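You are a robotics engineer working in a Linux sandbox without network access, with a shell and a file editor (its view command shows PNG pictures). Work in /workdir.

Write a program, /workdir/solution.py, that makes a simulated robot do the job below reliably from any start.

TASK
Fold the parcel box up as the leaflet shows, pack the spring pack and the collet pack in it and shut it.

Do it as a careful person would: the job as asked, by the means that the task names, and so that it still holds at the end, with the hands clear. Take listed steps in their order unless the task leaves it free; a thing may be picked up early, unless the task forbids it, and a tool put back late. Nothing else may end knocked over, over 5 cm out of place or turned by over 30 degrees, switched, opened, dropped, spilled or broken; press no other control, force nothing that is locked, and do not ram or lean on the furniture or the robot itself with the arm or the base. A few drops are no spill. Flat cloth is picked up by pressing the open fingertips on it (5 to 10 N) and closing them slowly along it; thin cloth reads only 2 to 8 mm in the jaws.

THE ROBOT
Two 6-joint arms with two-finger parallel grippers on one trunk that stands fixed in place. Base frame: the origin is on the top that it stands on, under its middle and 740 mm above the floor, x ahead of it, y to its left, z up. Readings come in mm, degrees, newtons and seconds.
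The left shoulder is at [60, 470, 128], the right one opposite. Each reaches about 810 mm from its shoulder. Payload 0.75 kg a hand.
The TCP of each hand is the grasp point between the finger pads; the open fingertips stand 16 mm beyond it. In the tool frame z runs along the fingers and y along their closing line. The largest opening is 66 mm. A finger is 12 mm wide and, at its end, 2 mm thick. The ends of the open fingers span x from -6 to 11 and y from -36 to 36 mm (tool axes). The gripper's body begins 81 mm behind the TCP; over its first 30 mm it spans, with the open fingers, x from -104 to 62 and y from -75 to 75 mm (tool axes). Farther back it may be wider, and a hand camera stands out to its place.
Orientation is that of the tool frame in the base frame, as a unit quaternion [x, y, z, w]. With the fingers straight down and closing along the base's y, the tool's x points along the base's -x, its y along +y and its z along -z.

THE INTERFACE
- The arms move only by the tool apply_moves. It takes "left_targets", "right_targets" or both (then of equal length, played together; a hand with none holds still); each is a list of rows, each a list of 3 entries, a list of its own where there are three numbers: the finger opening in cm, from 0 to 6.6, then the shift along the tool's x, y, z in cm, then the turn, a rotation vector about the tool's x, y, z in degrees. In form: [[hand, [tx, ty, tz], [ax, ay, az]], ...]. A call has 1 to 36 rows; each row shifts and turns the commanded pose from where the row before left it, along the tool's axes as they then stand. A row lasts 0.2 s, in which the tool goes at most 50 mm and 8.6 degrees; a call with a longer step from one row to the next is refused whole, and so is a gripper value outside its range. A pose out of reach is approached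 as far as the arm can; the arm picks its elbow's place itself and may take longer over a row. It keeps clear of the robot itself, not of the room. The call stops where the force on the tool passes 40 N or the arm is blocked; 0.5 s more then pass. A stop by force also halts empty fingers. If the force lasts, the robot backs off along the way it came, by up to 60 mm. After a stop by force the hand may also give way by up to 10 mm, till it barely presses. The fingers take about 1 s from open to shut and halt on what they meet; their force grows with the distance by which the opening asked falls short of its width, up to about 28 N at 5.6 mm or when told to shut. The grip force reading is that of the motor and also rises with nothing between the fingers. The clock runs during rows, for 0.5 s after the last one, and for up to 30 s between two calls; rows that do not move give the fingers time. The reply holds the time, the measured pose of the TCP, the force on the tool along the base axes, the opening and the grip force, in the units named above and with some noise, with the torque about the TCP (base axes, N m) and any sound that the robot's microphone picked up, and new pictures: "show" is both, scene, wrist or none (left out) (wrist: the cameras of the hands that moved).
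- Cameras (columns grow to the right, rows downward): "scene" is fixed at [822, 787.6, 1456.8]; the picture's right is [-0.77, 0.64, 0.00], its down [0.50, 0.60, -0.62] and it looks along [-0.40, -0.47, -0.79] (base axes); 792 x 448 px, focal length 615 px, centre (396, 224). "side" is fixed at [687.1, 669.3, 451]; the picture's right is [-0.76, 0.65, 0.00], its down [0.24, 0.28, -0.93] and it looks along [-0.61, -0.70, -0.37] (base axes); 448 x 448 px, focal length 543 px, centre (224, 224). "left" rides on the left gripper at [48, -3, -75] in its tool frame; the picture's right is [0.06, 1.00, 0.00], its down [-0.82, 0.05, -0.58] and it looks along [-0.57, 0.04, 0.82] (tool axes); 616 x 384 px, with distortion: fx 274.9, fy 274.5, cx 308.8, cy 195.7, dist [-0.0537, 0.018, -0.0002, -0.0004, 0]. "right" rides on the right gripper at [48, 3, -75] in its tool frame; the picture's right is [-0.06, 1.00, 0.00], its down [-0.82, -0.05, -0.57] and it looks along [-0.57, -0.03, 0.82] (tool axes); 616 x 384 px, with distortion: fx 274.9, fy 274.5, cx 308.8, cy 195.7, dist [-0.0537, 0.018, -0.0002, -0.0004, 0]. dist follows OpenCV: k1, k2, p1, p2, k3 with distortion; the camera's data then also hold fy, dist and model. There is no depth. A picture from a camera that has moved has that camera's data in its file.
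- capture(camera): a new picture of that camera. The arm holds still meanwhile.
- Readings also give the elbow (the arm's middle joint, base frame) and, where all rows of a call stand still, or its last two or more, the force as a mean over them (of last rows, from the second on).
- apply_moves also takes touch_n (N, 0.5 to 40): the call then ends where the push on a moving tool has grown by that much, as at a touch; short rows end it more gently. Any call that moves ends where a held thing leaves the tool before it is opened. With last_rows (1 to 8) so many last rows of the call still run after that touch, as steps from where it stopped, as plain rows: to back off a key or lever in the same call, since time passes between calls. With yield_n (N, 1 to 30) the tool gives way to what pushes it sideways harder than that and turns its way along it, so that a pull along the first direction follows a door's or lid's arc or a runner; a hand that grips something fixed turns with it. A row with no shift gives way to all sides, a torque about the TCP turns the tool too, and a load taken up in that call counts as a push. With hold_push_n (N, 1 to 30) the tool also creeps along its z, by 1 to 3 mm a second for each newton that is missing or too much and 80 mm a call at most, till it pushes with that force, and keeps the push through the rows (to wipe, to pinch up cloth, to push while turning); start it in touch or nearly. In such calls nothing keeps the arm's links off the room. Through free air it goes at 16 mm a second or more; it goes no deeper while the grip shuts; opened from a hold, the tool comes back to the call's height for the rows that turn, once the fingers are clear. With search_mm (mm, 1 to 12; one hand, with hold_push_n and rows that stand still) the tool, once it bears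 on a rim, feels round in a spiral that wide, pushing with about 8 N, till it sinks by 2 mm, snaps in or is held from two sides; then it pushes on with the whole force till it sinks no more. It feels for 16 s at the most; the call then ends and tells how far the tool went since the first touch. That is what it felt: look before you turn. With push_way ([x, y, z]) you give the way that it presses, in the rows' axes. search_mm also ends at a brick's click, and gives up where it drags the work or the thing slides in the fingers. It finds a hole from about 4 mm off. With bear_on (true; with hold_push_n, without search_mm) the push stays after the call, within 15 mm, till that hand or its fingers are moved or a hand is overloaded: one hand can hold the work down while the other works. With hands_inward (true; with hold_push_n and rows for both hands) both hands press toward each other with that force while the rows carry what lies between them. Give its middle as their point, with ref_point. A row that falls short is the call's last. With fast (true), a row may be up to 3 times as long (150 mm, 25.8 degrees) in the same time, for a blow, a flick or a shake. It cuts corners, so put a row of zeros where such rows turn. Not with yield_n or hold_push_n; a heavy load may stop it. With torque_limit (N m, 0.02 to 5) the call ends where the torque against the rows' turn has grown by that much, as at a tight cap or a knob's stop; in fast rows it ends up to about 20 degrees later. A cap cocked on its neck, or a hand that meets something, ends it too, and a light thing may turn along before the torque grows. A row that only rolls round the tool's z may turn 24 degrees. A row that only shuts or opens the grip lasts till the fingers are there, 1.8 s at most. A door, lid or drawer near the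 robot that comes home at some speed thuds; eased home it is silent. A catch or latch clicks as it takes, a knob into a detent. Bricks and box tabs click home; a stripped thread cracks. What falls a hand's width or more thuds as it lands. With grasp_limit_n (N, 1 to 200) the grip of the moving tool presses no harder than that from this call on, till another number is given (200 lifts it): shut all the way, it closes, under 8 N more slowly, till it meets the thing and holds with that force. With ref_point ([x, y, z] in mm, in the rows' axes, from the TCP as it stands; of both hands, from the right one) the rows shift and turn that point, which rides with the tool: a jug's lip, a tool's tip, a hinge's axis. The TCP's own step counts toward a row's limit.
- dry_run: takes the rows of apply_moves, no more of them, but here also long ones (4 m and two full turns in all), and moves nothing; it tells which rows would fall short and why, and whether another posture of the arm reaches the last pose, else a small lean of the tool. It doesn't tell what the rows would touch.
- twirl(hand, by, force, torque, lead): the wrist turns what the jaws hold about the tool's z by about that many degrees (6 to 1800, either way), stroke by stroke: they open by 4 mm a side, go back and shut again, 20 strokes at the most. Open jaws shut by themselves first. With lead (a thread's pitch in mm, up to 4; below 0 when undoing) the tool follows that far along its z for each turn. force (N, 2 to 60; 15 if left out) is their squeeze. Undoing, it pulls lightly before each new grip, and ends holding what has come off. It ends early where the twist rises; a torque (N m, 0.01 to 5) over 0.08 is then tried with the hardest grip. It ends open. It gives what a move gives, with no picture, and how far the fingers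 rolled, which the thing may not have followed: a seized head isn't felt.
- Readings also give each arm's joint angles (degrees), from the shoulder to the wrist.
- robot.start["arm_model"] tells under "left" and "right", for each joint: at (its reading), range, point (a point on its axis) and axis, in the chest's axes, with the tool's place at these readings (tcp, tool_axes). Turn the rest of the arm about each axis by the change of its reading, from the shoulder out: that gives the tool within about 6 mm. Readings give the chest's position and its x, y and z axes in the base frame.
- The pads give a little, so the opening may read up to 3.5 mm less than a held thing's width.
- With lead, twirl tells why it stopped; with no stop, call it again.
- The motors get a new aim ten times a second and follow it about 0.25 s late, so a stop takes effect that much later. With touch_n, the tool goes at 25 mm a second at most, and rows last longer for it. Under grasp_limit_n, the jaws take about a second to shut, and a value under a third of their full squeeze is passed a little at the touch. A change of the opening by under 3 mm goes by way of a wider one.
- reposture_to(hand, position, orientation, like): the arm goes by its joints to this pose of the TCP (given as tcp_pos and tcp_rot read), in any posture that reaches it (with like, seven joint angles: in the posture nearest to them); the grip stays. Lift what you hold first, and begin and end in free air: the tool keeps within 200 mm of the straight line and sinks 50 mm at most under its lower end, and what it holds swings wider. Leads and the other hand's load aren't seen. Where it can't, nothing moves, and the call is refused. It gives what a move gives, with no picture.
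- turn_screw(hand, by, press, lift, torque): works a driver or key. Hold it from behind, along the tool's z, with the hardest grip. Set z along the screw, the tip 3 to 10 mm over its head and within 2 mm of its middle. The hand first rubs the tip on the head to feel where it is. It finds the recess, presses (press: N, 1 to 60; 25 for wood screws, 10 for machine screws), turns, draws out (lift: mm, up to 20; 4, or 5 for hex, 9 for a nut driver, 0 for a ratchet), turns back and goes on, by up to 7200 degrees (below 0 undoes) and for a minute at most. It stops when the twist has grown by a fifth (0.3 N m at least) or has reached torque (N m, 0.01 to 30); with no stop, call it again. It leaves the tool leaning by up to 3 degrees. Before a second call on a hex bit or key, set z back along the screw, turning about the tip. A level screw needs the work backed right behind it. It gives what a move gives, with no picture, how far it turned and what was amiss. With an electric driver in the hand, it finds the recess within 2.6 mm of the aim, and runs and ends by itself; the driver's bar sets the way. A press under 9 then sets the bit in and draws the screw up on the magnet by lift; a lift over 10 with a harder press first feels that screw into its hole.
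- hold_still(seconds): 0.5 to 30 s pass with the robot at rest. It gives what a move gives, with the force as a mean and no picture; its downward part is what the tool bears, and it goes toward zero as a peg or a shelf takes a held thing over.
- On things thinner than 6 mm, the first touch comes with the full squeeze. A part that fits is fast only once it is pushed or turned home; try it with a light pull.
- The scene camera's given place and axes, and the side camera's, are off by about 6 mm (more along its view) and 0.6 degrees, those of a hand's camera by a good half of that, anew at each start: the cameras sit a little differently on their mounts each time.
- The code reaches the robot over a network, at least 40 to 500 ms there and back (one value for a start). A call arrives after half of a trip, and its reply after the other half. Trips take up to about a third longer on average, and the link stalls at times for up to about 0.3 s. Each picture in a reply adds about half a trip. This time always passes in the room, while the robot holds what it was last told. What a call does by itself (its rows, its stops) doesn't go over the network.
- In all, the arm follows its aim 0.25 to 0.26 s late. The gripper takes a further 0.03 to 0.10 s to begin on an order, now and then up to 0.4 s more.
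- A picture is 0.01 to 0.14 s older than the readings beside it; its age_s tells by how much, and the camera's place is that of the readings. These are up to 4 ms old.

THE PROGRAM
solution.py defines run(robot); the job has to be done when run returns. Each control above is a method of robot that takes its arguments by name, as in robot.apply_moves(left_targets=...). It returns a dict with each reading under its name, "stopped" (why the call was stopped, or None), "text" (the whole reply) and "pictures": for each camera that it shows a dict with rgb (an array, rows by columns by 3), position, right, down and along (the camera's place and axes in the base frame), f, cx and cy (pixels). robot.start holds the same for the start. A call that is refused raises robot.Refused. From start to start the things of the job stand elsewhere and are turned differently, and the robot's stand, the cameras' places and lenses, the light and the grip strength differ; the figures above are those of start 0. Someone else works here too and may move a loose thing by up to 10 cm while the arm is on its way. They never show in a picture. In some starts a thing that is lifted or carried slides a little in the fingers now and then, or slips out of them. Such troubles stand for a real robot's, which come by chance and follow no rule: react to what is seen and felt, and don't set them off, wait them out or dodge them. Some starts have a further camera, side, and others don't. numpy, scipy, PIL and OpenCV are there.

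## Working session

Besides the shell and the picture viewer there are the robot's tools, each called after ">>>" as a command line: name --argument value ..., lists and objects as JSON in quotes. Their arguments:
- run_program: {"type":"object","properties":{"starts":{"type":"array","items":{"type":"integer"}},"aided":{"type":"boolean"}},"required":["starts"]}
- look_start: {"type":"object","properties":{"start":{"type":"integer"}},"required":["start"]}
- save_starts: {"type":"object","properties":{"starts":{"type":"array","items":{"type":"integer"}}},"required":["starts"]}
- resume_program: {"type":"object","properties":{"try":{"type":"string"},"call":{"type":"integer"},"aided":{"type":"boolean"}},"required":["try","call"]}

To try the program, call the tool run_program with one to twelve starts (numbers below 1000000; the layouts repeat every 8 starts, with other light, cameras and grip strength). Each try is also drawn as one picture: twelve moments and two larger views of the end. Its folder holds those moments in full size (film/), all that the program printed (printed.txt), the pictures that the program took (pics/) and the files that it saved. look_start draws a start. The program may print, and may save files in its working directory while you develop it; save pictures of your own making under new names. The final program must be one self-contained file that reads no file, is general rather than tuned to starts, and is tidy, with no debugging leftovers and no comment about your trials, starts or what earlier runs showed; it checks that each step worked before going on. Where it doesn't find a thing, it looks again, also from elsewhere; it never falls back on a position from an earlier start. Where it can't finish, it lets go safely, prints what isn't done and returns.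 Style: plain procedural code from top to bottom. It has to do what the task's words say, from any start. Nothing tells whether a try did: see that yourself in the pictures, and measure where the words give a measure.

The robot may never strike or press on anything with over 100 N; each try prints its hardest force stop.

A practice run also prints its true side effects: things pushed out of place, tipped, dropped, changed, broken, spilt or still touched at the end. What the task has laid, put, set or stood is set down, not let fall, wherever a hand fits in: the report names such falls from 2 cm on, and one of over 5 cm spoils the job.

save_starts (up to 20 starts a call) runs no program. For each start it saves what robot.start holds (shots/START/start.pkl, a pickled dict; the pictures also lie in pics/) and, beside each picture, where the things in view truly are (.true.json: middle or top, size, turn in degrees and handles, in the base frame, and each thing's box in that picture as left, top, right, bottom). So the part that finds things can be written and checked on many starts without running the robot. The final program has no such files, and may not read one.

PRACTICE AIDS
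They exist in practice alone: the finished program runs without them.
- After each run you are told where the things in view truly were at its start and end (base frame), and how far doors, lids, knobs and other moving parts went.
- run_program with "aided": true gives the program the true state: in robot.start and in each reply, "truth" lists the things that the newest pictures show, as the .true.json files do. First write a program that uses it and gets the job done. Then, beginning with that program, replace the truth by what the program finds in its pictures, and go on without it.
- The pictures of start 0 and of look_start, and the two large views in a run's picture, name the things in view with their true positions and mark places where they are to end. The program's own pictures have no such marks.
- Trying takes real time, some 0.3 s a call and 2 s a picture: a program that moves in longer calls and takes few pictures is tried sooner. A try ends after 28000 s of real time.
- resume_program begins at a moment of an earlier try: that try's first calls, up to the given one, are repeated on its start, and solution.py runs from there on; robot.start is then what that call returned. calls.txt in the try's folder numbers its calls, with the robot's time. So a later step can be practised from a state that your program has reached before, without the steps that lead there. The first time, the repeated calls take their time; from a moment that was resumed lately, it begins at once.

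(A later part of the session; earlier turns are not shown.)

```bash
cd /workdir; cat dev/c_see.py
```

```text
# ---- Seeing ----

def make_rims():
    """A map of the flat blank's panels (1 mm a pixel), and points along their rims: panel, place, way out, cut or creased."""
    chart, rims = np.full((620, 320), 255, np.uint8), []
    for i, (name, (_, _, _, outline)) in enumerate(PANELS.items()):
        poly = np.array(outline, float)
        cv2.fillPoly(chart, [np.int32((poly + CHART) * 16)], i, shift=4)
        sense = np.sign(cv2.contourArea(np.float32(poly), True))
        for p, q in zip(poly, np.roll(poly, -1, 0)):
            length = np.linalg.norm(q - p)
            way = (q - p) / length
            creases = [n for n, (parent, point, out, _) in PANELS.items()
                       if parent and name in (n, parent) and np.abs((np.array([p, q]) - point) @ out).max() < 0.01]
            if length > 12 and name not in creases:
                rims += [[i, *(p + s * way), sense * way[1], -sense * way[0], not creases]
                         for s in np.linspace(3, length - 3, int(length / 5))]
    return chart, np.array(rims)


SURE = 0.45  # the support from which a fit of the box needs no further search
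CHART = np.array([160, 390])  # the box's middle on the map
MAP, RIMS = make_rims()


def all_panels(box, folds):
    return np.array([box @ panel_pose(name, folds) for name in PANELS])


def pixel(image, uv, outside=0):
    """The image's values at these pixels."""
    u, v = np.rint(uv[..., 0]).astype(int), np.rint(uv[..., 1]).astype(int)
    inside = (u >= 0) & (v >= 0) & (u < image.shape[1]) & (v < image.shape[0])
    return np.where(inside, image[v * inside, u * inside], outside)


def given_pose(picture):
    return mat(picture['position'], ortho(np.column_stack([picture[k] for k in ('right', 'down', 'along')])))


def warmth(rgb):
    """How much redder than blue a colour is: above 0 for card, below 0 for the bench."""
    return (rgb[..., 0] - rgb[..., 2]) / (rgb.sum(-1) + 30)


def camera_traits(pictures):
    """Colour gains that give card its usual tone in this camera, and the pixels that its own fingers leave free."""
    rgb = np.float32([cv2.GaussianBlur(p['rgb'], (0, 0), 1) for p in pictures])
    gain = np.float32([200, 174, 134]) / np.median(rgb[(warmth(rgb) > 0.03) & (rgb.max(-1) > 80)], 0)
    fingers = np.uint8((rgb * gain).max((0, 3)) < 140) * (len(pictures) > 1)
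    return gain, cv2.dilate(cv2.morphologyEx(np.uint8(fingers), cv2.MORPH_OPEN, np.ones((7, 7))), np.ones((9, 9))) == 0


def make_view(picture, T, gain, free):
    """A picture with its camera, and maps of what looks like card and what like the bench."""
    rgb = cv2.GaussianBlur(np.float32(picture['rgb']) * gain, (0, 0), 0.7)
    return dict(T=T, rgb=rgb, f=np.array([picture['f'], picture.get('fy', picture['f'])]), centre=np.array([picture['cx'], picture['cy']]),
                dist=picture.get('dist', np.zeros(5)), free=free, card=free & (warmth(rgb) > 0.05), bench=free & (warmth(rgb) < -0.04))


def project(view, T, points):
    """The pixels at which a camera at pose T shows these points."""
    p = (points - T[:3, 3]) @ T[:3, :3]
    x = p[..., :2] / np.maximum(p[..., 2:], 1)
    r = np.minimum((x * x).sum(-1, keepdims=True), 3)
    return view['centre'] + view['f'] * x * (1 + r * (view['dist'][0] + r * view['dist'][1]))


def depth_along(poses, eye, ways):
    """How far along each ray, in its own lengths, the first panel lies."""
    eyes, ways = np.einsum('pi,pij->pj', eye - poses[:, :3, 3], poses[:, :3, :3]), ways @ poses[:, :3, :3]
    t = (1.5 - eyes[:, 2:]) / np.where(np.abs(ways[..., 2]) > 1e-6, ways[..., 2], 1e-6)
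    hit = pixel(MAP, eyes[:, None, :2] + t[..., None] * ways[..., :2] + CHART, 255) == np.arange(len(poses))[:, None]
    return np.where(hit & (t > 0), t, np.inf).min(0)


def rim_points(poses, panel, local):
    return np.einsum('nij,nj->ni', poses[panel, :3, :3], local) + poses[panel, :3, 3]


def outline(view, T, poses, rims=RIMS):
    """The rim points that should show as edges: panel, place on it, pixel, way out in the picture, and whether no card lies beyond."""
    panel, eye, cut = rims[:, 0].astype(int), T[:3, 3], rims[:, 5] > 0
    middle, out = np.c_[rims[:, 1:3], np.full(len(rims), 1.5)], np.c_[rims[:, 3:5], np.zeros(len(rims))]
    sight = middle - np.einsum('pi,pij->pj', eye - poses[:, :3, 3], poses[:, :3, :3])[panel]
    aside = cross(cross(out, UP), sight)
    aside *= (np.sign((aside * out).sum(1)) / np.linalg.norm(aside, axis=1))[:, None]
    local = middle + 1.5 * np.where(cut[:, None], np.sign(aside) * UP, aside)
    points, ahead, beyond = (rim_points(poses, panel, p) for p in (local, local + cross(out, UP), local + 2.5 * aside))
    uv, distance = project(view, T, points), np.linalg.norm(sight, axis=1)
    normal = (project(view, T, ahead) - uv)[:, ::-1] * [1, -1]
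    normal *= (np.sign(((project(view, T, beyond) - uv) * normal).sum(1)) / (np.linalg.norm(normal, axis=1) + 1e-9))[:, None]
    before, behind = ((depth_along(poses, eye, p - eye) - 1) * distance for p in (points, beyond))
    keep = ((points - eye) @ T[:3, 2] > 30) & (pixel(view['free'], uv) > 0) & (before > -2) & (behind > np.where(cut, -2, 15))
    return panel[keep], local[keep], uv[keep], normal[keep], np.isinf(behind[keep])


def find_edges(view, uv, normal, width):
    """The likeliest edge of card along each normal, and how surely it is one (0 to 1)."""
    steps = np.arange(-width - 2.5, width + 2.6, 0.5)
    line = uv[:, None] + steps[:, None] * normal[:, None]
    rgb = np.mean([cv2.remap(view['rgb'], np.float32(line + s * normal[:, None, ::-1] * [1, -1]), None, cv2.INTER_LINEAR,
                             borderMode=cv2.BORDER_REPLICATE) for s in (-2, -1, 0, 1, 2)], 0)
    warm, change = warmth(rgb), (rgb[:, 3:-5] - rgb[:, 5:-3]) / (rgb[:, 4:-4].mean(2, keepdims=True) + 30)
    cooler = np.clip((warm[:, :-8] - warm[:, 8:] - 0.04) / 0.08, 0, 1) * (warm[:, 8:] < 0.05)
    strength = 2.5 * cooler * (change[..., 0] - change[..., 2]) + (1 - cooler) * np.abs(change.mean(2))
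    before, peak, after, steps = strength[:, :-2], strength[:, 1:-1], strength[:, 2:], steps[5:-5]
    sound = (peak >= np.maximum(before, after)) & (warm[:, :-10] > 0.05) & pixel(view['free'], line[:, 5:-5])
    best = np.arange(len(uv)), (peak * sound * (1 - 0.5 * (steps / width) ** 2)).argmax(1)
    shift = steps + 0.25 * (after - before) / np.maximum(2 * peak - before - after, 1e-3) * sound
    return shift[best], np.clip((peak * sound - 0.03) / 0.2, 0, 1)[best]


def support(views, box, folds, width=2.5):
    """How well the views bear out this state of the box, and how many edge points they should show."""
    poses, scores = all_panels(box, folds), []
    for view in views:
        _, _, uv, normal, _ = outline(view, view['T'], poses)
        if len(uv):
            scores += list(find_edges(view, uv, normal, width)[1] - 0.25 - 0.5 * pixel(view['bench'], uv - (width + 1) * normal))
    return sum(scores), len(scores)


def shifted(box, a, b, turn):
    return box @ mat([a, b, 0], rotm([0, 0, turn]))


def search_box(views, box, folds, reach, turns, margin):
    """The place near box where most of its outline has card inside and bench outside, and how much of it does."""
    grid = np.arange(-reach, reach + 1, margin)
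    shifts = np.stack(np.meshgrid(grid, grid, [0]), -1).reshape(-1, 1, 3)
    best = -1e9, box
    for turn in np.radians(turns):
        B, score = shifted(box, 0, 0, turn), 0
        poses = all_panels(B, folds)
        for view in views:
            panel, local, _, normal, clear = outline({**view, 'free': view['free'] | True}, view['T'], poses, RIMS[::3])
            points, normal = rim_points(poses, panel, local)[clear], normal[clear]
            uv = project(view, view['T'], points + shifts)
            step = normal * (margin * view['f'][0] / np.linalg.norm(points - view['T'][:3, 3], axis=1))[:, None]
            score = score + ((pixel(view['card'], uv - step) & pixel(view['bench'], uv + step)) - pixel(view['bench'], uv - step)).sum(1)
        if score.max() > best[0]:
            best = score.max(), mat(shifts[score.argmax(), 0]) @ B
    return best


def fit_edges(views, box, folds, loose, slack, widths, used=RIMS):
    """Fit the box's place, the loose creases (name: degrees) and the cameras (slack: mm, degrees) to the edges in the views."""
    names = [n for n in loose if n in PANELS]
    spread = np.r_[np.array(loose.get('box', (0, 0)))[[0, 0, 1]] * [1, 1, np.pi / 180], [loose[n] for n in names],
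                   np.tile(np.repeat([slack[0], np.radians(slack[1])], 3), len(views))]

    def state(x):
        x = x * spread
        return (shifted(box, *x[:3]), {**folds, **{n: folds[n] + d for n, d in zip(names, x[3:])}},
                [v['T'] @ mat(c[:3], rotm(c[3:])) for v, c in zip(views, x[3 + len(names):].reshape(-1, 6))])

    def offsets(x):
        B, angles, cameras = state(x)
        poses = all_panels(B, angles)
        return np.concatenate([((project(v, T, rim_points(poses, panel, local)) - uv) * normal).sum(1)
                               for v, T, (panel, local, uv, normal, _) in zip(views, cameras, rims)])

    x, unit_steps = np.zeros(len(spread)), np.eye(len(spread))
    for width in widths:
        B, angles, cameras = state(x)
        rims = [outline(v, T, all_panels(B, angles), used) for v, T in zip(views, cameras)]
        edges = [find_edges(v, uv, normal, width) for v, (_, _, uv, normal, _) in zip(views, rims) if len(uv)]
        shift, sure = np.concatenate(edges + [np.zeros((2, 0))], 1)
        J = np.column_stack([offsets(x + 0.01 * e) / 0.01 for e in unit_steps])
        step, noise = np.zeros(len(x)), max(0.7, width / 4)
        for scale in (3, 2, 1, 1):
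            weight = sure / (1 + ((J @ step - shift) / noise / scale) ** 2) ** 2 / (2 * noise) ** 2
            H = J.T @ (J * weight[:, None]) + unit_steps
            step = np.linalg.solve(H, J.T @ (weight * shift) - x)
        x += step
    B, angles, cameras = state(x)
    return dict(box=B, folds=angles, cameras=cameras, cover=np.linalg.inv(H) * np.outer(spread, spread),
                seen=sure[np.abs(J @ step - shift) < 1.2].sum(), expected=len(sure))


def hangs_on(name, creases):
    """Whether a panel moves with any of these creases."""
    return name is not None and (name in creases or hangs_on(PANELS[name][0], creases))


def fit_state(views, box, guess, creases):
    """The box's place and these creases' angles, sought from a guess: how well the views bear them out, and both.

    A free crease springs back to under 75 degrees. One that is guessed to be held further over keeps its angle, save the lid's."""
    folds, free = guess, [name for name in PANELS if name in creases and (guess[name] < 75 or name == 'lid')]
    firm = RIMS[~np.array([hangs_on(name, free) for name in PANELS])[RIMS[:, 0].astype(int)]]
    box = fit_edges(views, box, folds, {'box': (10, 3)}, (0.3, 0.06), (12, 8, 5, 3), firm if len(firm) > 200 else RIMS)['box']
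    for span in (90, 16)[:len(free) + 1]:
        for name in free:
            angles = [guess[name], folds[name], *(a for a in range(0, 73, 4) if abs(a - folds[name]) <= span)]
            folds = max(({**folds, name: a} for a in angles),
                        key=lambda f: support(views, box, f, 3)[0] - min(abs(f[name] - guess[name]) / 3, 9))
        fit = fit_edges(views, box, folds, {'box': (5, 2), **dict.fromkeys(free, 5)}, (0.5, 0.1), (4, 3, 2))
        box, folds = fit['box'], {**folds, **{name: np.clip(fit['folds'][name], -3, 95 if name == 'lid' else 74) for name in free}}
    score, points = support(views, box, folds)
    return score / max(points, 150), box, folds


def locate(views, box, guesses, creases):
    """The best fit from any of these guesses at the folds: at first near the box's last place, then far and wide."""
    def best():
        return fits[np.argmax([fit[0] + 0.03 * (i % len(guesses) == 0) for i, fit in enumerate(fits)])]

    fits = [fit_state(views, box, folds, creases) for folds in guesses]
    if best()[0] < SURE:
        fits += [fit_state(views, search_box(views, box, folds, 130, range(-24, 25, 3), 7)[1], folds, creases) for folds in guesses]
    for shift in ((6, 0), (-6, 0), (0, 6), (0, -6)):
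        if best()[0] < SURE:
            fits += [fit_state(views, shifted(best()[1], *shift, 0), folds, creases) for folds in guesses]
    return best()


def camera_pose(h, q):
    return fk(S[h], q + S[h]['off'])[0] @ S[h]['mount']


def calibrate(shots, box):
    """Correct each arm's model from views (hand, joints, picture) of the flat blank; give the blank's place and how many views agree."""
    spread = np.r_[np.tile(np.r_[np.full(6, 0.035), 5, 5, 0.006, 0.006, 3, 3, 6, 0.006, 0.006, 0.006], 2), 100, 100, 0.5]

    def state(x):
        x = x * spread
        return {h: (y[:6], mat([*y[6:8], 0]) @ turned(S[h]['pt'][0] * [1, 1, 0], [*y[8:10], 0]),
                    S[h]['mount'] @ mat(y[10:13], rotm(y[13:])))
                for h, y in zip(HANDS, x[:32].reshape(2, 16))}, shifted(box, *x[32:])

    def camera(h, q, off, stand, mount):
        return stand @ fk(S[h], q + S[h]['off'] + off)[0] @ mount

    def misses(x):
        arms, B = state(x)
        errors = [(inv(B @ T) @ camera(h, q, *arms[h]), L) for h, q, T, L in sights]
        return np.concatenate([L @ np.r_[D[:3, 3], rotv(D[:3, :3])] for D, L in errors] + [x])

    x = np.zeros(len(spread))
    for rough in (True, False):
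        (arms, B), sights = state(x), []
        for h, q, picture in shots:
            view = make_view(picture, camera(h, q, *arms[h]), *S[h]['traits'])
            near = search_box([view], B, S['folds'], 64, np.arange(-9, 10, 1.5), 8)[1] if rough else B
            slack, widths = ((12, 4), (16, 12, 8, 6, 4, 3, 2, 2)) if rough else ((6, 1.2), (6, 4, 3, 2, 2))
            fit = fit_edges([view], near, S['folds'], {}, slack, widths)
            if fit['seen'] > 50:
                cover = fit['cover'][-6:, -6:] + np.diag(np.repeat([0.2, 0.001], 3) ** 2)
                sights.append((h, q, inv(near) @ fit['cameras'][0], np.linalg.cholesky(np.linalg.inv(cover)).T))
        result = least_squares(misses, least_squares(misses, x, loss='soft_l1').x, loss='cauchy', f_scale=2.5)
        x = result.x
    agree = [s[0] for s, miss in zip(sights, result.fun[:-len(x)].reshape(-1, 6)) if np.abs(miss).max() < 3]
    S['dbg'] = result, sights  # DEBUG
    return (*state(x), min(agree.count(h) for h in HANDS))


def correct_arm(h, off, stand, mount):
    """Build the errors that were found into an arm's model."""
    A = S[h]
    A.update(off=A['off'] + off, goal=A['goal'] + off, mount=mount, pt=at(stand, A['pt']), ax=A['ax'] @ stand[:3, :3].T,
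             lim=A['lim'] + np.c_[np.maximum(off, 0), np.minimum(off, 0)], **{k: stand @ A[k] for k in ('stand', 'T', 'cmd')})


def from_base(points):
    """The level way from the front hand's shoulder to these points."""
    return (points - S[S['F']]['pt'][0]) * [1, 1, 0]


def search_pack(view, name, centre, reach, cell, floor):
    """Where a pack shows, by its white label in a coloured rim or, upturned, by its plain outline: how clearly, and its pose.

    Up to half of its rim may be hidden by the arm's base."""
    length, strong, weak = PACKS[name]
    tint = np.log((view['rgb'][..., strong] + 10) / (view['rgb'][..., weak] + 10))
    maps = np.dstack([np.abs(tint) + (view['rgb'].max(2) < 90), tint]).astype(np.float32)
    grid = np.arange(-reach - 60, reach + 61, cell)
    plane = np.stack(np.meshgrid(grid, grid, [0]), -1)[:, :, 0]

    def along_sides(image, inset):
        """For each place of the pack, the image's mean on strips so far inside its two ends and the halves of its two sides."""
        ends, sides = (cv2.blur(image, tuple(int(w / cell) | 1 for w in window)) for window in ((2, 30), (length / 3, 2)))
        return np.array([np.roll(ends, round(s * (length / 2 - inset) / cell), 1) for s in (1, -1)] +
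                        [np.roll(sides, (round(s * (22.5 - inset) / cell), round(t * length / 4 / cell)), (0, 1))
                         for s in (1, -1) for t in (1, -1)])

    best = 0, None
    for yaw in np.radians(np.arange(0, 180, 2 * cell)):
        T = mat([*centre[:2], floor], rotm([0, 0, yaw]))
        top, foot = (cv2.remap(maps, np.float32(project(view, view['T'], at(T, plane) + z * UP)), None, cv2.INTER_LINEAR) for z in (18, 0))
        rim = along_sides(top[..., 1], 2.5)
        hidden = along_sides(np.float32(np.linalg.norm(from_base(at(T, plane)), axis=-1) < 72), 8) > 0.25
        label = np.where(hidden, 0.4 * (hidden.sum(0) < 4), rim - along_sides(top[..., 0], 8))
        around = np.minimum(along_sides(top[..., 1], -3), along_sides(foot[..., 1], -3))
        plain = np.minimum(rim, along_sides(foot[..., 1], 2.5)) - around.clip(0.3)
        score = np.maximum(label.min(0) + 0.3 * label.mean(0), plain.min(0)) * (np.hypot(plane[..., 0], plane[..., 1]) <= reach)
        S['dbg'] = label.min(0).max(), plain.min(0).max()  # DEBUG
        if score.max() > best[0]:
            best = score.max(), T @ mat(plane.reshape(-1, 3)[score.argmax()])
    return best
```

```bash
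cd /workdir; cat dev/d_steps.py; cat dev/dbg.py dev/exp10.py; cat dev/build.sh dev/final.sh dev/resume.sh
```

```text
# ---- Folding the box ----

def toward(h):
    """The way from the box toward this hand's shoulder."""
    return np.array([0, 1.0 if h == S['F'] else -1.0, 0])


def tilted(way, degrees):
    """The upward direction, tilted toward way."""
    return np.sin(np.radians(degrees)) * np.asarray(way, float) + np.cos(np.radians(degrees)) * UP


def raised(T, height):
    return mat(T[:3, 3] + height * UP, T[:3, :3])


def holding_pose(h, a, b, lean):
    """The pose in which a hand holds the card down at (a, b), leaning toward its shoulder."""
    return tool([a, b, 3], -tilted(toward(h), lean), toward(h), (8, 0, 16))


def rest_pose(h):
    return tool(toward(h) * 190 + [20, 0, 170], -tilted(toward(h), 10), toward(h))


def hover(**poses):
    """Go through free air to where a step begins."""
    hands = [S[role] for role in poses]
    move({S[role]: [pose] for role, pose in poses.items()}, joints=True, rest=2)
    for h in hands:
        if apart(true_pose(h), goal(h))[0] > 6:
            print('ASTRAY', h, apart(true_pose(h), goal(h)))  # DEBUG
            doubt(h)
        learn(h)


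def hold_down(h, T, force=22):
    """Lower the fingertips to pose T and press down there."""
    move({h: [(raised(T, 12), None)]}, free=[h])
    move({h: [(T, None), (pressed(h, T, -force * UP), None)]}, step=8)


def lift_off(h, T):
    move({h: [(T, None), (raised(T, 90), None)]})


def check_grip(h, least, most):
    """Make sure that a hand's opening fits what it should be holding."""
    if not least <= S['last'][h + '_grip_width'] <= most:
        raise Mishap(f"the {h} hand's grip reads {S['last'][h + '_grip_width']} mm")


def on_panel(name, folds, along, r, face=0):
    """A point r from a panel's crease, and the panel's outward direction, with the creases at these angles."""
    _, point, out, _ = PANELS[name]
    P, out = panel_pose(name, {**S['folds'], **folds}), np.array([*out, 0.0])
    return at(P, np.array([*point, 1.5 + 1.5 * face]) + along * np.abs(out[[1, 0, 2]]) + r * out), P[:3, :3] @ out


def flap_grasp(name, folds, along, x, r=22, slant=0):
    """The grasp over the free edge of a panel, reaching to r from its crease."""
    p, way = on_panel(name, folds, along, r)
    return tool(p, -way - slant * np.array(x), x, (3, 0, 16))


def edge_finger(h, name, along, x, angle, r, lean, gap=66, force=0):
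    """The pose and opening that put the outer fingertip under a flap, r from its crease, bearing on it with this force."""
    out = np.array([*PANELS[name][2], 0.0])
    tip = 3, np.sign(np.cross(-UP, x) @ out) * gap / 2, 16
    T = tool(on_panel(name, {name: angle}, along, r, -1)[0], -tilted(out, lean), x, tip)
    return pressed(h, T, force * tilted(-out, angle), tip), gap


def bend_over(h, name, along, x, r, start, most):
    """Pinch a flap that stands between the fingers and bend it far over, so that it stays up."""
    move({h: [(flap_grasp(name, {name: start}, along, x, r), grip) for grip in (14, 0)]}, step=6, rest=3)
    check_grip(h, 0.8, 12)
    other = HANDS[h == HANDS[0]]
    move({other: [(true_pose(other), 0), (true_pose(other) @ mat([0, 0, -90]), 0), (rest_pose(other), 66)]})
    move({h: [(flap_grasp(name, {name: t}, along, x, r), 0) for t in [*range(start, most, 10), *range(most, 79, -10)]]}, step=6)
    move({h: [(None, 40)]}, rest=3)
    move({h: [(raised(goal(h), 80), None)]})


def seat_in_slit(s):
    """Take a back ear by its two edges: one fingertip against its outer edge, the other in the slit beside it."""
    h = S['K']
    for gap in (46.4, 45.6, 47.2, 44.8):
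        tip = 3, np.sign(np.cross(-UP, toward(h))[0]) * s * gap / 2, 16

        def finger(lean, out=0, z=0, down=0, push=0):
            T = tool([s * (142.4 + out), -103, z], -tilted([s, 0, 0], lean), toward(h), tip)
            return pressed(h, T, [-s * push, 0, -down]), gap

        def height():
            return at(true_pose(h), np.multiply(tip, [1, np.linalg.det(S['box'][:3, :3]), 1]))[2]

        move({h: [finger(5, 5, 30), finger(5, 5, 10)]}, free=[h], rest=2)
        move({h: [finger(5, 5, 0, 5), finger(5, 5, 0, 5), finger(5, 0, 0, 5, 13)]}, step=5)
        bench = height()
        print('   set', gap, round(bench, 1), S['last'][h + '_grip_width'])  # DEBUG
        move({h: [finger(2, 0, 0, 6, 8), finger(-0.5, 0, 0, 14, 4)]}, step=5, rest=2)
        print('   seat', round(height(), 1), S['last'][h + '_grip_width'])  # DEBUG
        if height() < 2.5 + 0.4 * bench:
            move({h: [(finger(0, 0, 0, 7)[0], 0)]}, rest=3)
            if 42 < S['last'][h + '_grip_width'] < 50:
                return
        move({h: [finger(0, 0, 0), finger(0, 1, 12)]}, step=5)
    raise Mishap('the finger does not find the slit beside the ear')


def fold_side(s):
    """Prise a side wall off the bench by its back ear, sweep it up and bend it over."""
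    h, other, name = S['K'], S['F'], ('side', s)

    def pinch(angle, out=0, z=0):
        P = panel_pose(name, {name: angle})
        return tool(at(P, [s * (118.5 + out), -103, z]), -P[:3, 2], toward(h), (3, 0, 16))

    def finger(*place):
        return edge_finger(h, name, -72, toward(h), *place)

    hold = holding_pose(other, max(0, 155 - S['box'][0, 3]), 3, 50)
    hover(K=(pinch(0, 0, 90), 60), F=(hold @ mat([0, 0, -90]), 0))
    hold_down(other, hold, 20)
    if S['folds'][name] < 14:
        seat_in_slit(s)
        move({h: [(pinch(t), 0) for t in range(0, 41, 4)]}, step=3)
        edge('prised', h, name, -103, 53.1, 0)  # DEBUG
        check_grip(h, 42, 50)
        move({h: [(pinch(18), 0), (pinch(18, 2, 1), 52), (pinch(18, 3, 22), 52)]}, step=3)
    else:
        move({h: [finger(50, 90, 0)]})
    move({h: [finger(35, 66, 0), finger(14, 62, 8)]}, step=8, free=[h])
    move({h: [finger(3, 59, 14), finger(3, 59, 14), finger(4, 43, 14)]}, step=5)
    edge('under', h, name, -72, 53.1, np.sign(np.cross(-UP, toward(h))[0]) * s)  # DEBUG
    move({h: [finger(t, 43 - t / 10, 14 - t / 20, 66 - t / 2, min(7, t / 3)) for t in range(10, 81, 10)]}, step=6)
    edge('swept', h, name, -72, 53.1, 0)  # DEBUG
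    bend_over(h, name, -72, toward(h), 22, 80, 140)


def side_grasp(s, angle, height=0):
    """The grasp on a standing side wall, slanted toward the lid hand."""
    return raised(flap_grasp(('side', s), {('side', s): angle}, -42, toward(S['K']), 24, 0.62), height)


def take_side(s):
    h = S['K']
    hover(K=(side_grasp(s, 86, 80), 48))
    move({h: [(side_grasp(s, 86, 38), 48)]}, free=[h])
    move({h: [(side_grasp(s, 86), 48), (side_grasp(s, 86), 0)]}, step=12, rest=4)
    check_grip(h, 0.8, 6)


def release_side(s):
    move({S['K']: [(side_grasp(s, 86), 0), (side_grasp(s, 86), 40)]}, step=10, rest=3)
    move({S['K']: [(side_grasp(s, 86, 80), 40)]})


def crease_top():
    """Tip the blank to get a finger under the inner wall, and fold that over while the front wall is held down."""
    h, other, x = S['F'], S['K'], np.array([-1.0, 0, 0])

    def finger(*place):
        return edge_finger(h, 'top', -10, x, *place)

    hold = holding_pose(other, -10, 117, 50)
    hover(F=(raised(finger(2, 70, 45)[0], 90), 66))
    move({h: [finger(5, 70, 45)]}, free=[h])
    take_side(-1)
    move({other: [(side_grasp(-1, 86, 40), 0)]}, step=10, rest=2)
    snap('tipped')
    move({h: [finger(6.5, 48, 45), finger(3, 47, 45)]}, step=6)
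    release_side(-1)
    edge('propped', h, 'top', -10, 58.4, 1)  # DEBUG
    hover(K=(hold @ mat([0, 0, -90]), 0))
    hold_down(other, hold)
    edge('held', h, 'top', -10, 58.4, 1)  # DEBUG
    move({h: [finger(t, min(47, 58 - t * 0.3), 45 - t * 0.32, 66 - t * 0.6, t / 11) for t in np.linspace(8, 66, 8)]}, step=5)
    edge('swept', h, 'top', -10, 58.4, 1)  # DEBUG
    bend_over(h, 'top', -10, x, 27, 66, 140)


def slide_blank(to):
    """Slide the blank along the bench with both hands pressed on it."""
    def holds():
        return {S['F']: holding_pose(S['F'], 0, 20, 12), S['K']: holding_pose(S['K'], 0, -225, 12)}

    hover(**{role: (raised(holds()[S[role]], 90), 40) for role in 'FK'})
    move({h: [(raised(T, 12), 40)] for h, T in holds().items()}, free=HANDS)
    move({h: [(T, 40), (pressed(h, T, -12 * UP), 40)] for h, T in holds().items()}, step=8)
    S['box'], drag = blend(S['box'], to, 1.12), {h: np.zeros(3) for h in HANDS}
    for _ in range(3):
        move({h: [(mat(drag[h]) @ pressed(h, T, -12 * UP), 40)] for h, T in holds().items()}, step=10, turn=2, rest=2)
        drag = {h: drag[h] + (T - true_pose(h))[:3, 3] * [1, 1, 0] for h, T in holds().items()}
    snap('slid')
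    move({h: [(raised(T, 5), 40)] for h, T in holds().items()}, step=4)
    move({h: [(raised(T, 90), 40)] for h, T in holds().items()})
    S['box'] = to


def fold_ear(s, e):
    """Pinch an ear from above and bend it far inward, while the other hand holds the blank down."""
    name, (role, helper) = ('ear', s, e), 'FK'[::e]
    h, other = S[role], S[helper]

    def grasp(angle, lift=0, out=0):
        P = panel_pose(name, {('side', s): 85, name: angle})
        return tool(at(P, [s * (121 + lift), e * 127, 1.5 - out]), P[:3, :3] @ [-s, 0, 0], P[:3, :3] @ [0, e, 0], (3, 0, 16))

    hold, start = holding_pose(other, 0, -175 * e, 10), S['folds'][name]
    hover(**{role: (grasp(start, 80, 5), 48), helper: (raised(hold, 90), 50)})
    hold_down(other, hold, 15)
    move({h: [(grasp(start, 0, 5), 48), (grasp(start), 0)]}, step=12, rest=5)
    check_grip(h, 0.8, 6)
    move({h: [(grasp(t), 0) for t in [*np.linspace(start, 144, 19), *range(134, 69, -8)]]}, turn=8)
    move({h: [(grasp(70), 24), (grasp(70), 24), (grasp(70, 80), 24)]})
    lift_off(other, hold)


def raise_front():
    """Get a fingertip under the front wall and push it up past upright."""
    h, other, out = S['F'], S['K'], np.array([0, 1.0, 0])

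    def finger(p, lean):
        return tool(p, -tilted(out, lean), [-1, 0, 0], (3, 33, 16)), 66

    def push(angle):
        return finger(on_panel('front', dict(front=angle), 0, 44, -1)[0], 42 + angle / 8)

    hold = holding_pose(other, 0, -45, 30)
    hover(F=finger([0, 215, 90], 42), K=(raised(hold, 90), 0))
    hold_down(other, hold)
    move({h: [finger([0, 210, 45], 42), finger([0, 175, 9], 42), finger([0, 163, 4], 42)]}, step=12, free=[h])
    move({h: [push(t) for t in range(5, 101, 5)]}, step=6)
    snap('pushed')
    move({h: [push(t) for t in range(90, 39, -10)] + [finger([0, 160, 40], 45), finger([0, 170, 110], 40)]}, step=10)
    lift_off(other, hold)


def two_tips(outer, inner, a=0, x=-1):
    """The pose and opening that put the fingertips at these places (b, z), across the front wall."""
    d = np.subtract(outer, inner)
    return tool([a, *np.add(outer, inner) / 2], [0, d[1], -d[0]], [x, 0, 0], (3, 0, 16)), np.linalg.norm(d) - 2


def front_pinch(lean=0):
    """The grasp from above across the double front wall."""
    return tool([0, 93, 14], -tilted([0, 1, 0], lean), [-1, 0, 0], (3, 0, 16))


def stand_side(s):
    """Turn a side wall upright, so that its ear springs in under the front wall's top."""
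    take_side(s)
    move({S['K']: [(side_grasp(s, t), 0) for t in (90, 100)]}, turn=3, rest=4)
    snap('side'); where(S['K'])
    release_side(s)


def roll_front():
    """Stand the front wall up, roll the inner wall over the ears and rock it till its tabs click into their slots."""
    h, other = S['F'], S['K']
    front, top = S['folds']['front'], S['folds']['top'] + S['folds']['inner']

    def roof(front, top, above=0, force=0):
        inner, slope = at(panel_pose('top', dict(front=front, top=top)), [0, 197.6, 0])[1:], np.radians(max(135, front + top))
        T, gap = two_tips(inner - 44 * np.array([np.cos(slope), np.sin(slope)]), inner)
        return pressed(h, T @ mat([0, 0, -above]), -force * tilted([0, 1, 0], 90 - front), (3, 22, 16)), gap

    def straddle(outer, angle):
        T, gap = two_tips(outer, on_panel('inner', dict(front=90, top=90, inner=angle), 0, 42, -1)[0][1:])
        return pressed(h, T, -6 * tilted([0, 1, 0], angle)), gap

    hold, S['clicks'] = holding_pose(other, 0, -70, 34), 0
    hover(F=roof(front, top, 50), K=(raised(hold, 90), 0))
    hold_down(other, hold)
    move({h: [roof(front, top, 10)]}, free=[h])
    move({h: [roof(front + t * (84 - front), top + t * (91 - top), 0, 4 + 16 * t * t) for t in np.linspace(0, 1, 9)]}, step=5, turn=3)
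    snap('roof')
    mock_folds(front=90, top=85)  # DEBUG
    move({other: [(hold, 0), (raised(hold, 110), 0)]})
    for s in (-1, 1):
        stand_side(s)
    hover(K=(raised(hold, 90), 0))
    hold_down(other, hold)
    snap('held')
    move({h: [straddle((98, 60), 4), straddle((109, 58), 6), straddle((108, 36), 6), straddle((101, 16), 8)]}, step=5, turn=4)
    snap('astride')
    move({h: [straddle((99, 15), angle) for angle in (20, 35, 50, 65)]}, step=4, turn=3, rest=2)
    snap('rolled')
    move({h: [(front_pinch(), None)]}, step=2, turn=3, rest=2)
    move({h: [(None, 0)]}, rest=6)
    snap('pinched'); where(h)
    rock_home()
    lift_off(other, hold)


def rock_home():
    """Rock the pinched front wall till its tabs have clicked into their slots, and let it go."""
    h = S['F']
    for lean in (10, 12, 14):
        if S['clicks'] < 2:
            move({h: [(front_pinch(t), 0) for t in (lean, lean, lean, 1 - lean)]}, turn=2, rest=3)
            snap(f'rock{lean}'); where(h)
    move({h: [(front_pinch(), 0)]}, turn=2)
    release_front()


def lock_tabs():
    """If the tabs have not been heard to click, pinch the front wall anew and rock it again."""
    if S['clicks'] < 2:
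        hold = holding_pose(S['K'], 0, -70, 34)
        hover(K=(raised(hold, 90), 0))
        hold_down(S['K'], hold)
        pinch_front()
        rock_home()
        lift_off(S['K'], hold)
    if S['clicks'] < 2:
        raise Mishap('they have not clicked')


import pickle, sys
np.set_printoptions(suppress=True, linewidth=200, precision=1)
SHOWN, LOG, DBG = {}, [], dict(G=np.eye(4), truth=False, snaps=True)


def print(*a):
    import builtins
    with open('story.txt', 'a') as f:
        builtins.print(*a, file=f)
    if DBG.get('mock') or not str(a[0]).startswith((' ', '[', '--', 'calib')):
        builtins.print(*a)


def slim(r):
    pics = {c: {**p, 'rgb': cv2.imencode('.jpg', np.asarray(p['rgb'])[:, :, ::-1], [cv2.IMWRITE_JPEG_QUALITY, 97 if c != 'scene' else 85, cv2.IMWRITE_JPEG_SAMPLING_FACTOR, 0x111111])[1]} for c, p in (r.get('pictures') or {}).items()}
    return {**r, 'pictures': pics}


def record(r, tag=''):
    if not DBG.get('mock'):
        LOG.append(dict(r=slim(r), tag=tag, box=S.get('box', np.eye(4)), folds=dict(S['folds']), **{h: dict(q=S[h]['q'], goal=S[h]['goal'], cam=camera_pose(h, S[h]['q']) if 'mount' in S[h] else None, gain=S[h].get('traits', [None])[0], true=true_pose(h), aim=goal(h)) for h in HANDS}))


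def dump():
    pickle.dump(dict(log=LOG, start=slim(S['robot'].start), G=DBG['G']), open('log.pkl', 'wb'))


def key_of(n, mirror):
    w = n.replace('parcel box ', '').split()
    s = (1 if w[0] == 'left' else -1) * mirror
    if w[0] in ('left', 'right'):
        return ('side', s) if w[1] == 'side' else ('wing', s) if w[-1] == 'wing' else ('ear', s, 1 if w[1] == 'front' else -1)
    return {'front wall': 'front', 'wall top': 'top', 'inner wall': 'inner', 'back wall': 'back', 'lid': 'lid', 'lid flap': 'flap'}.get(' '.join(w))


def short(k):
    return k if isinstance(k, str) else k[0][0] + ''.join('+' if x > 0 else '-' for x in k[1:])


def true_state(r):
    things = {t['name']: t for t in r.get('truth') or []}
    P, Q = [], []
    for n, p in (('', (0, 0)), (' left side', (-91.2, 0)), (' right side', (91.2, 0)), (' front wall', (0, -96.6)), (' back wall', (0, 96.6))):
        t = things.get('parcel box' + n)
        if t:
            P.append(p); Q.append(t['pivot' if n else 'centre'][:2])
    B = None
    if len(P) > 1:
        P, Q = np.array(P) @ [1, 1j], np.array(Q) @ [1, 1j]
        yaw = np.angle(((Q - Q.mean()) * np.conj(P - P.mean())).sum())
        c = Q.mean() - P.mean() * np.exp(1j * yaw)
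        B = DBG['G'] @ plan_frame(c.real, c.imag, yaw)
    mirror = round(np.linalg.det((S['box'] if B is None else B)[:3, :3]))
    return B, {key_of(n, mirror): t['now'] for n, t in things.items() if 'now' in t and n.startswith('parcel box ')}, things


def box_err(B, T):
    D = inv(T) @ B
    return np.r_[D[:2, 3], np.degrees(np.arctan2(D[1, 0], D[0, 0]))]


def changes(folds):
    new = {k: v for k, v in folds.items() if abs(v - SHOWN.get(k, 0)) > 2.5}
    SHOWN.update(new)
    return sorted(f'{short(k)}={v:.0f}' for k, v in new.items())


def snap(tag='', cam='scene'):
    if DBG.get('mock') or not DBG['snaps']:
        return
    r = S['robot'].capture(camera=cam)
    record(r, tag)
    B, folds, things = true_state(r)
    tilt = things.get('parcel box', {}).get('tilt')
    print(f"  [{len(LOG)}] {tag}", '' if B is None else box_err(B, S['box']), f'tilt{tilt}' if tilt else '', *changes(folds), *[l for l in S['last']['text'].split('\n') if 'heard' in l.lower()])


def calibrated(n):
    B = true_state(S['last'])[0]
    if B is not None:
        DBG['G'] = S['box'] @ inv(B)
    print('calibrated', n, S['box'][:2, 3], *[np.degrees(S[h]['off']) for h in HANDS])


def mock_folds(**k):
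    if DBG.get('mock'):
        S['folds'].update(k)


def looked(creases, q, box, fit, expected):
    B, folds, things = true_state(S['last'])
    LOG[-1].update(tag='look', creases=list(creases), expected=expected)
    print(f"[{len(LOG)}] t={S['last']['t']:.0f} look q{q:.2f}", box[:2, 3], f'moved{box_err(box, expected[1])}' if B is None else f"err{box_err(box, B)} moved{box_err(B, expected[1])}", *[f"{short(k)}:{fit[k]:.0f}" + (f"/{folds[k]:.0f}" if k in folds else '') for k in creases], '|', *changes(folds))
    if DBG['truth'] and B is not None:
        box[:] = B
        fit.update(folds)


def where(h, tip=(0, 0, 16)):
    if DBG.get('mock'):
        return
    B = S['box']
    tip = np.array(tip, float) * [1, np.linalg.det(B[:3, :3]), 1]
    g = at(inv(B), at(fk(S[h], S[h]['goal'])[0], tip))
    p = at(inv(B), at(true_pose(h), tip))
    print(f"      {h[0]} at{p} off{p - g} F{np.array(S['last'][h + '_wrist_force']) @ B[:3, :3]} g{S['last'][h + '_grip_width']}")


def packed(name, clear, P):
    t = true_state(S['last'])[2].get(name + ' pack') if not DBG.get('mock') else None
    LOG[-1].update(tag='pack ' + name)
    print(f'  [{len(LOG)}] {name} clear {clear:.2f}', P if P is None else P[:3, 3], P if P is None else round(np.degrees(np.arctan2(P[1, 0], P[0, 0]))), t and (at(DBG['G'], t['centre']), t.get('turn', t.get('yaw')), t.get('tilt')))


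def trace():
    import traceback
    print('    in', *[f'{f.name}:{f.lineno}' for f in traceback.extract_tb(sys.exc_info()[2])[1:]])


def edge(tag, h, name, along, width, sign):
    if DBG.get('mock'):
        return
    B, f, things = true_state(S['last'])
    if name not in f:
        return
    out = np.array([*PANELS[name][2], 0.0])
    e, way = on_panel(name, f, along, width, -1)
    n = np.cross(np.cross(out, UP), way)
    p = at(inv(S['box'] if B is None else B) @ true_pose(h), np.array([3, sign * S[h]['grip'] / 2 * np.linalg.det(S['box'][:3, :3]), 16]))
    F = lambda h: (np.array(S["last"][h + "_wrist_force"]) @ S["box"][:3, :3]).round()
    print(f'  {short(name)} {tag} r{(p - e) @ way:5.1f} n{(p - e) @ n:4.1f} F{F(h)} H{F([k for k in HANDS if k != h][0])}', *[f'{short(k)}={v:.0f}' for k, v in f.items() if abs(v) > 0.6 and (k == name or isinstance(k, str))], '' if B is None else box_err(B, S['box']))


class Counted:
    def __init__(self, robot, n=0):
        self.robot, self.n, self.start, self.Refused = robot, n, robot.start, robot.Refused

    def __getattr__(self, name):
        def call(**k):
            self.n += 1
            return getattr(self.robot, name)(**k)
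        return call


def checkpoint(i):
    if not DBG.get('mock'):
        pickle.dump(dict(S={k: v for k, v in S.items() if k not in ('robot', 'last', 'dbg')}, G=DBG['G'], n=S['robot'].n, i=i), open(f'ck{i}.pkl', 'wb'))


def restore(robot, blob):
    import base64
    ck = pickle.loads(base64.b64decode(blob))
    S.update(ck['S'], robot=Counted(robot, ck['n']), last=robot.start)
    DBG['G'] = ck['G']
    S.setdefault('packed', {})
    return ck['i'] + globals().get('SKIP', 0)


def fault(h, grasp, gate, put):
    """Drop the pack on purpose at the next listed b."""
    if globals().get('DROPS'):
        t = DROPS.pop(0)
        if t is not None:
            move({h: [(raised(T, 75), 0) for T in (grasp, gate, tool([0, t, 6], -UP, [-1, 0, 0], (3, 0, 16)))]})
            move({h: [(None, 52)]}, rest=2)
            move({h: [(None, 0)]}, rest=2)
            check_grip(h, 40, 48)


def run(robot):
    try:
        if 'BLOB' in globals() and robot.start['t'] > 1:
            first = restore(robot, BLOB)
        else:
            first = 0
            begin(Counted(robot))
            if not any(attempt('the survey', survey) for _ in range(3)):
                raise Stuck('the flat blank cannot be made out')
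            look([S['folds']])
        for i, (what, *step) in list(enumerate(stages()))[first:globals().get('LAST', 99)]:
            if i in globals().get('ONLY', range(99)):
                checkpoint(i)
                print('--', i, what, S['robot'].n)
                secure(what, *step)
        print('DONE')
    except (Stuck, Mishap) as e:
        print('STUCK', e)
    finally:
        dump()
#!/bin/bash
cd /workdir; cat dev/a_core.py dev/b_card.py dev/c_see.py dev/d_steps.py dev/e_lid.py dev/f_main.py dev/dbg.py dev/$1.py > solution.py
#!/bin/bash
# Build the final solution.py, without the debugging lines.
cd /workdir; cat dev/{h_head,a_core,b_card,c_see,d_steps,e_lid,f_main,g_run}.py | grep -vE '# DEBUG$|^\s*(snap|where)\(' > solution.py; python3 -m py_compile solution.py && (python3 -m pyflakes solution.py 2>/dev/null; wc -l solution.py)
#!/bin/bash
# resume.sh RUN_startS stage [last] [exp]: build solution.py that goes on from that stage's checkpoint; prints the call number
cd /workdir; dev/build.sh ${4:-exp10}
python3 - "$@" <<'P'
import sys,base64,pickle
b=open(f'runs/{sys.argv[1]}/ck{sys.argv[2]}.pkl','rb').read()
open('solution.py','a').write(f"\nBLOB = {base64.b64encode(b)!r}\nLAST = {sys.argv[3] if len(sys.argv)>3 else 99}\n")
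print('try',sys.argv[1],'call',pickle.loads(b)['n'])
P
```

View /workdir/runs/063_start69/film.png

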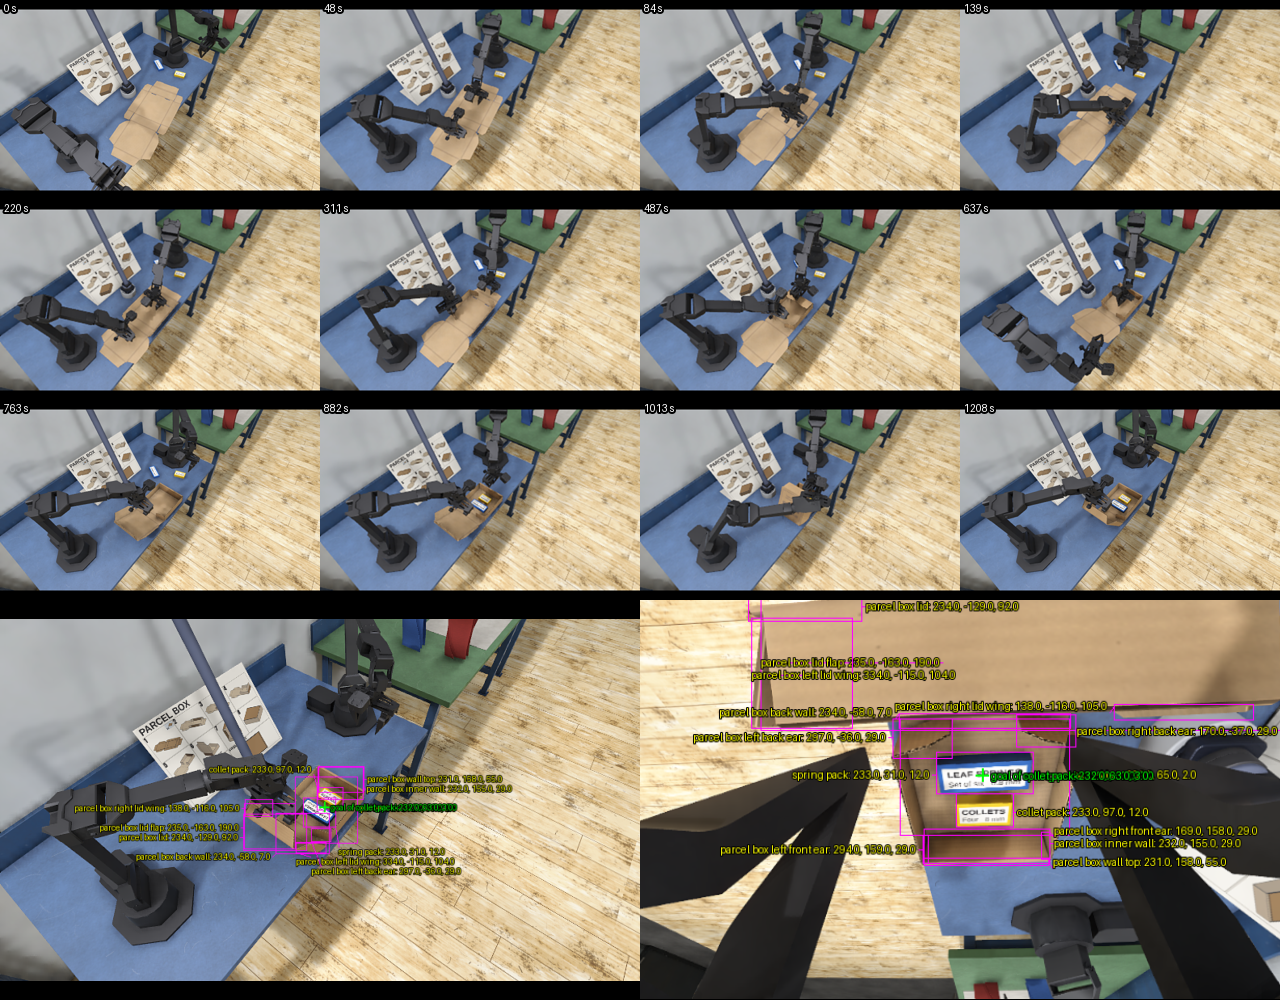

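```bash
cd /workdir; tail -110 runs/063_start69/calls.txt | cut -c1-200; cat dev/t_lib.py
```

```text
334 882.3 s apply_moves
335 885.7 s apply_moves
336 890.1 s apply_moves
337 891.2 s apply_moves
338 894.0 s apply_moves
339 895.6 s apply_moves
340 902.4 s apply_moves
341 904.6 s apply_moves
342 906.0 s apply_moves
343 910.8 s apply_moves
344 912.2 s apply_moves
345 915.2 s apply_moves
346 919.8 s apply_moves
347 922.0 s apply_moves
348 923.6 s apply_moves
349 927.6 s apply_moves
350 928.4 s apply_moves
351 941.2 s apply_moves
352 944.7 s apply_moves
353 947.9 s apply_moves
354 949.7 s apply_moves
355 951.1 s apply_moves
356 955.9 s apply_moves
357 956.7 s apply_moves
358 957.9 s capture
359 960.3 s apply_moves
360 961.0 s apply_moves
361 970.8 s apply_moves
362 974.1 s apply_moves
363 977.5 s apply_moves
364 979.8 s apply_moves
365 981.2 s apply_moves
366 986.0 s apply_moves
367 986.8 s apply_moves
368 992.6 s apply_moves
369 996.0 s apply_moves
370 1000.2 s apply_moves
371 1001.2 s apply_moves
372 1004.0 s apply_moves
373 1005.6 s apply_moves
374 1012.5 s apply_moves
375 1014.7 s apply_moves
376 1016.1 s apply_moves
377 1020.9 s apply_moves
378 1022.3 s apply_moves
379 1025.3 s apply_moves
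380 1030.0 s apply_moves
381 1032.2 s apply_moves
382 1033.8 s apply_moves
383 1037.8 s apply_moves
384 1038.6 s apply_moves
385 1044.5 s apply_moves
386 1047.9 s apply_moves
387 1052.0 s apply_moves
388 1053.0 s apply_moves
389 1055.8 s apply_moves
390 1057.4 s apply_moves
391 1064.2 s apply_moves
392 1066.9 s apply_moves
393 1068.2 s apply_moves
394 1073.0 s apply_moves
395 1074.4 s apply_moves
396 1077.4 s apply_moves
397 1082.1 s apply_moves
398 1084.3 s apply_moves
399 1085.9 s apply_moves
400 1089.8 s apply_moves
401 1090.7 s apply_moves
402 1096.5 s apply_moves
403 1099.8 s apply_moves
404 1104.0 s apply_moves
405 1105.0 s apply_moves
406 1107.8 s apply_moves
407 1109.4 s apply_moves
408 1116.2 s apply_moves
409 1118.4 s apply_moves
410 1119.8 s apply_moves
411 1124.6 s apply_moves
412 1126.0 s apply_moves
413 1129.0 s apply_moves
414 1133.7 s apply_moves
415 1135.9 s apply_moves
416 1137.5 s apply_moves
417 1141.5 s apply_moves
418 1142.2 s apply_moves
419 1148.4 s apply_moves
420 1151.8 s apply_moves
421 1156.0 s apply_moves
422 1157.0 s apply_moves
423 1159.8 s apply_moves
424 1161.4 s apply_moves
425 1168.2 s apply_moves
426 1170.4 s apply_moves
427 1171.8 s apply_moves
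428 1176.6 s apply_moves
429 1178.0 s apply_moves
430 1181.0 s apply_moves
431 1185.7 s apply_moves
432 1187.9 s apply_moves
433 1189.5 s apply_moves
434 1193.6 s apply_moves
435 1194.3 s apply_moves
436 1197.0 s apply_moves
437 1198.3 s apply_moves
438 1199.7 s apply_moves
439 1201.1 s apply_moves
440 1203.1 s apply_moves
441 1205.1 s apply_moves
442 1206.4 s apply_moves
443 1207.8 s apply_moves
import sys,pickle,importlib.util,numpy as np,time,cv2,glob
sys.path.insert(0,'dev')
from util import LAY
sp=importlib.util.spec_from_file_location('sol','solution.py'); M=importlib.util.module_from_spec(sp); sp.loader.exec_module(M)
globals().update({k:getattr(M,k) for k in dir(M) if not k.startswith('__')})
def err(B,T):
    D=inv(T)@B; return np.r_[D[:2,3],np.degrees(np.arctan2(D[1,0],D[0,0]))].round(2)
def load(run):
    D=pickle.load(open(glob.glob(f'runs/{run}*/log.pkl')[0] if '_' not in run else f'runs/{run}/log.pkl','rb'))
    for r in [D['start']]+[l['r'] for l in D['log']]:
        for p in (r.get('pictures') or {}).values():
            if np.ndim(p['rgb'])<3: p['rgb']=cv2.imdecode(p['rgb'],1)[:,:,::-1].copy()
    class R: start=D['start']
    begin(R); S['folds']={k:0. for k in PANELS}; DBG['G']=D.get('G',np.eye(4))
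    return D['log']
def overlay(v,T,box,folds,sc=1,flip=True):
    im=cv2.resize(np.uint8(np.clip(v['rgb'][:,:,::-1],0,255)),None,fx=sc,fy=sc,interpolation=cv2.INTER_CUBIC if sc>=1 else cv2.INTER_AREA)
    panel,local,uv,n,clear=outline(v,T,all_panels(box,folds))
    f,real=find_edges(v,uv,n,2.5) if len(uv) else ([],[])
    for u,r,d,k in zip(uv,real,f,n):
        cv2.circle(im,tuple(np.int32(((u+.5)*sc-.5)*16)),14,(0,int(255*r),int(255*(1-r))),-1,cv2.LINE_AA,4)
    return im[::-1,::-1].copy() if flip else im
def cached(run):
    D=pickle.load(open(f'cache/{run}.pkl','rb'))
    shots=D['shots'] if D['shots']['left'] else pickle.load(open('cache/049_start31.pkl','rb'))['shots']
    tr={h:camera_traits([p for q,p in shots[h]]) for h in HANDS}
    for l in D['looks']: l['views']=[make_view(l['pics'][h],l['cams'][h],*tr[h]) for h in HANDS]
    return D['looks']
def sheet(ims,cols,name='m.png'):
    h=max(i.shape[0] for i in ims); w=max(i.shape[1] for i in ims)
    ims=[cv2.copyMakeBorder(i,0,h-i.shape[0],0,w-i.shape[1],0) for i in ims]
    while len(ims)%cols: ims.append(ims[0]*0)
    cv2.imwrite(name,np.vstack([np.hstack(ims[i:i+cols]) for i in range(0,len(ims),cols)]))
```

```bash
cd /workdir; python3 - <<'E'
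import cv2,numpy as np
d='runs/063_start69/pics/'
rows=[]
for n in (384,402,420,438):
    rows.append(np.hstack([cv2.imread(f'{d}{n}_{h}.png') for h in ('left','right')]))
cv2.imwrite('m.png',np.vstack(rows))
E
ls runs/063_start58/pics | tail -40 | grep png | tr '\n' ' '
```

```text
376_left.png 378_left.png 381_left.png 381_right.png 399_left.png 399_right.png 406_left.png 406_right.png 407_scene.png 409_left.png 409_right.png 416_left.png 416_right.png 417_scene.png 419_left.png 419_right.png 420_scene.png 422_left.png 422_right.png 423_scene.png 
```

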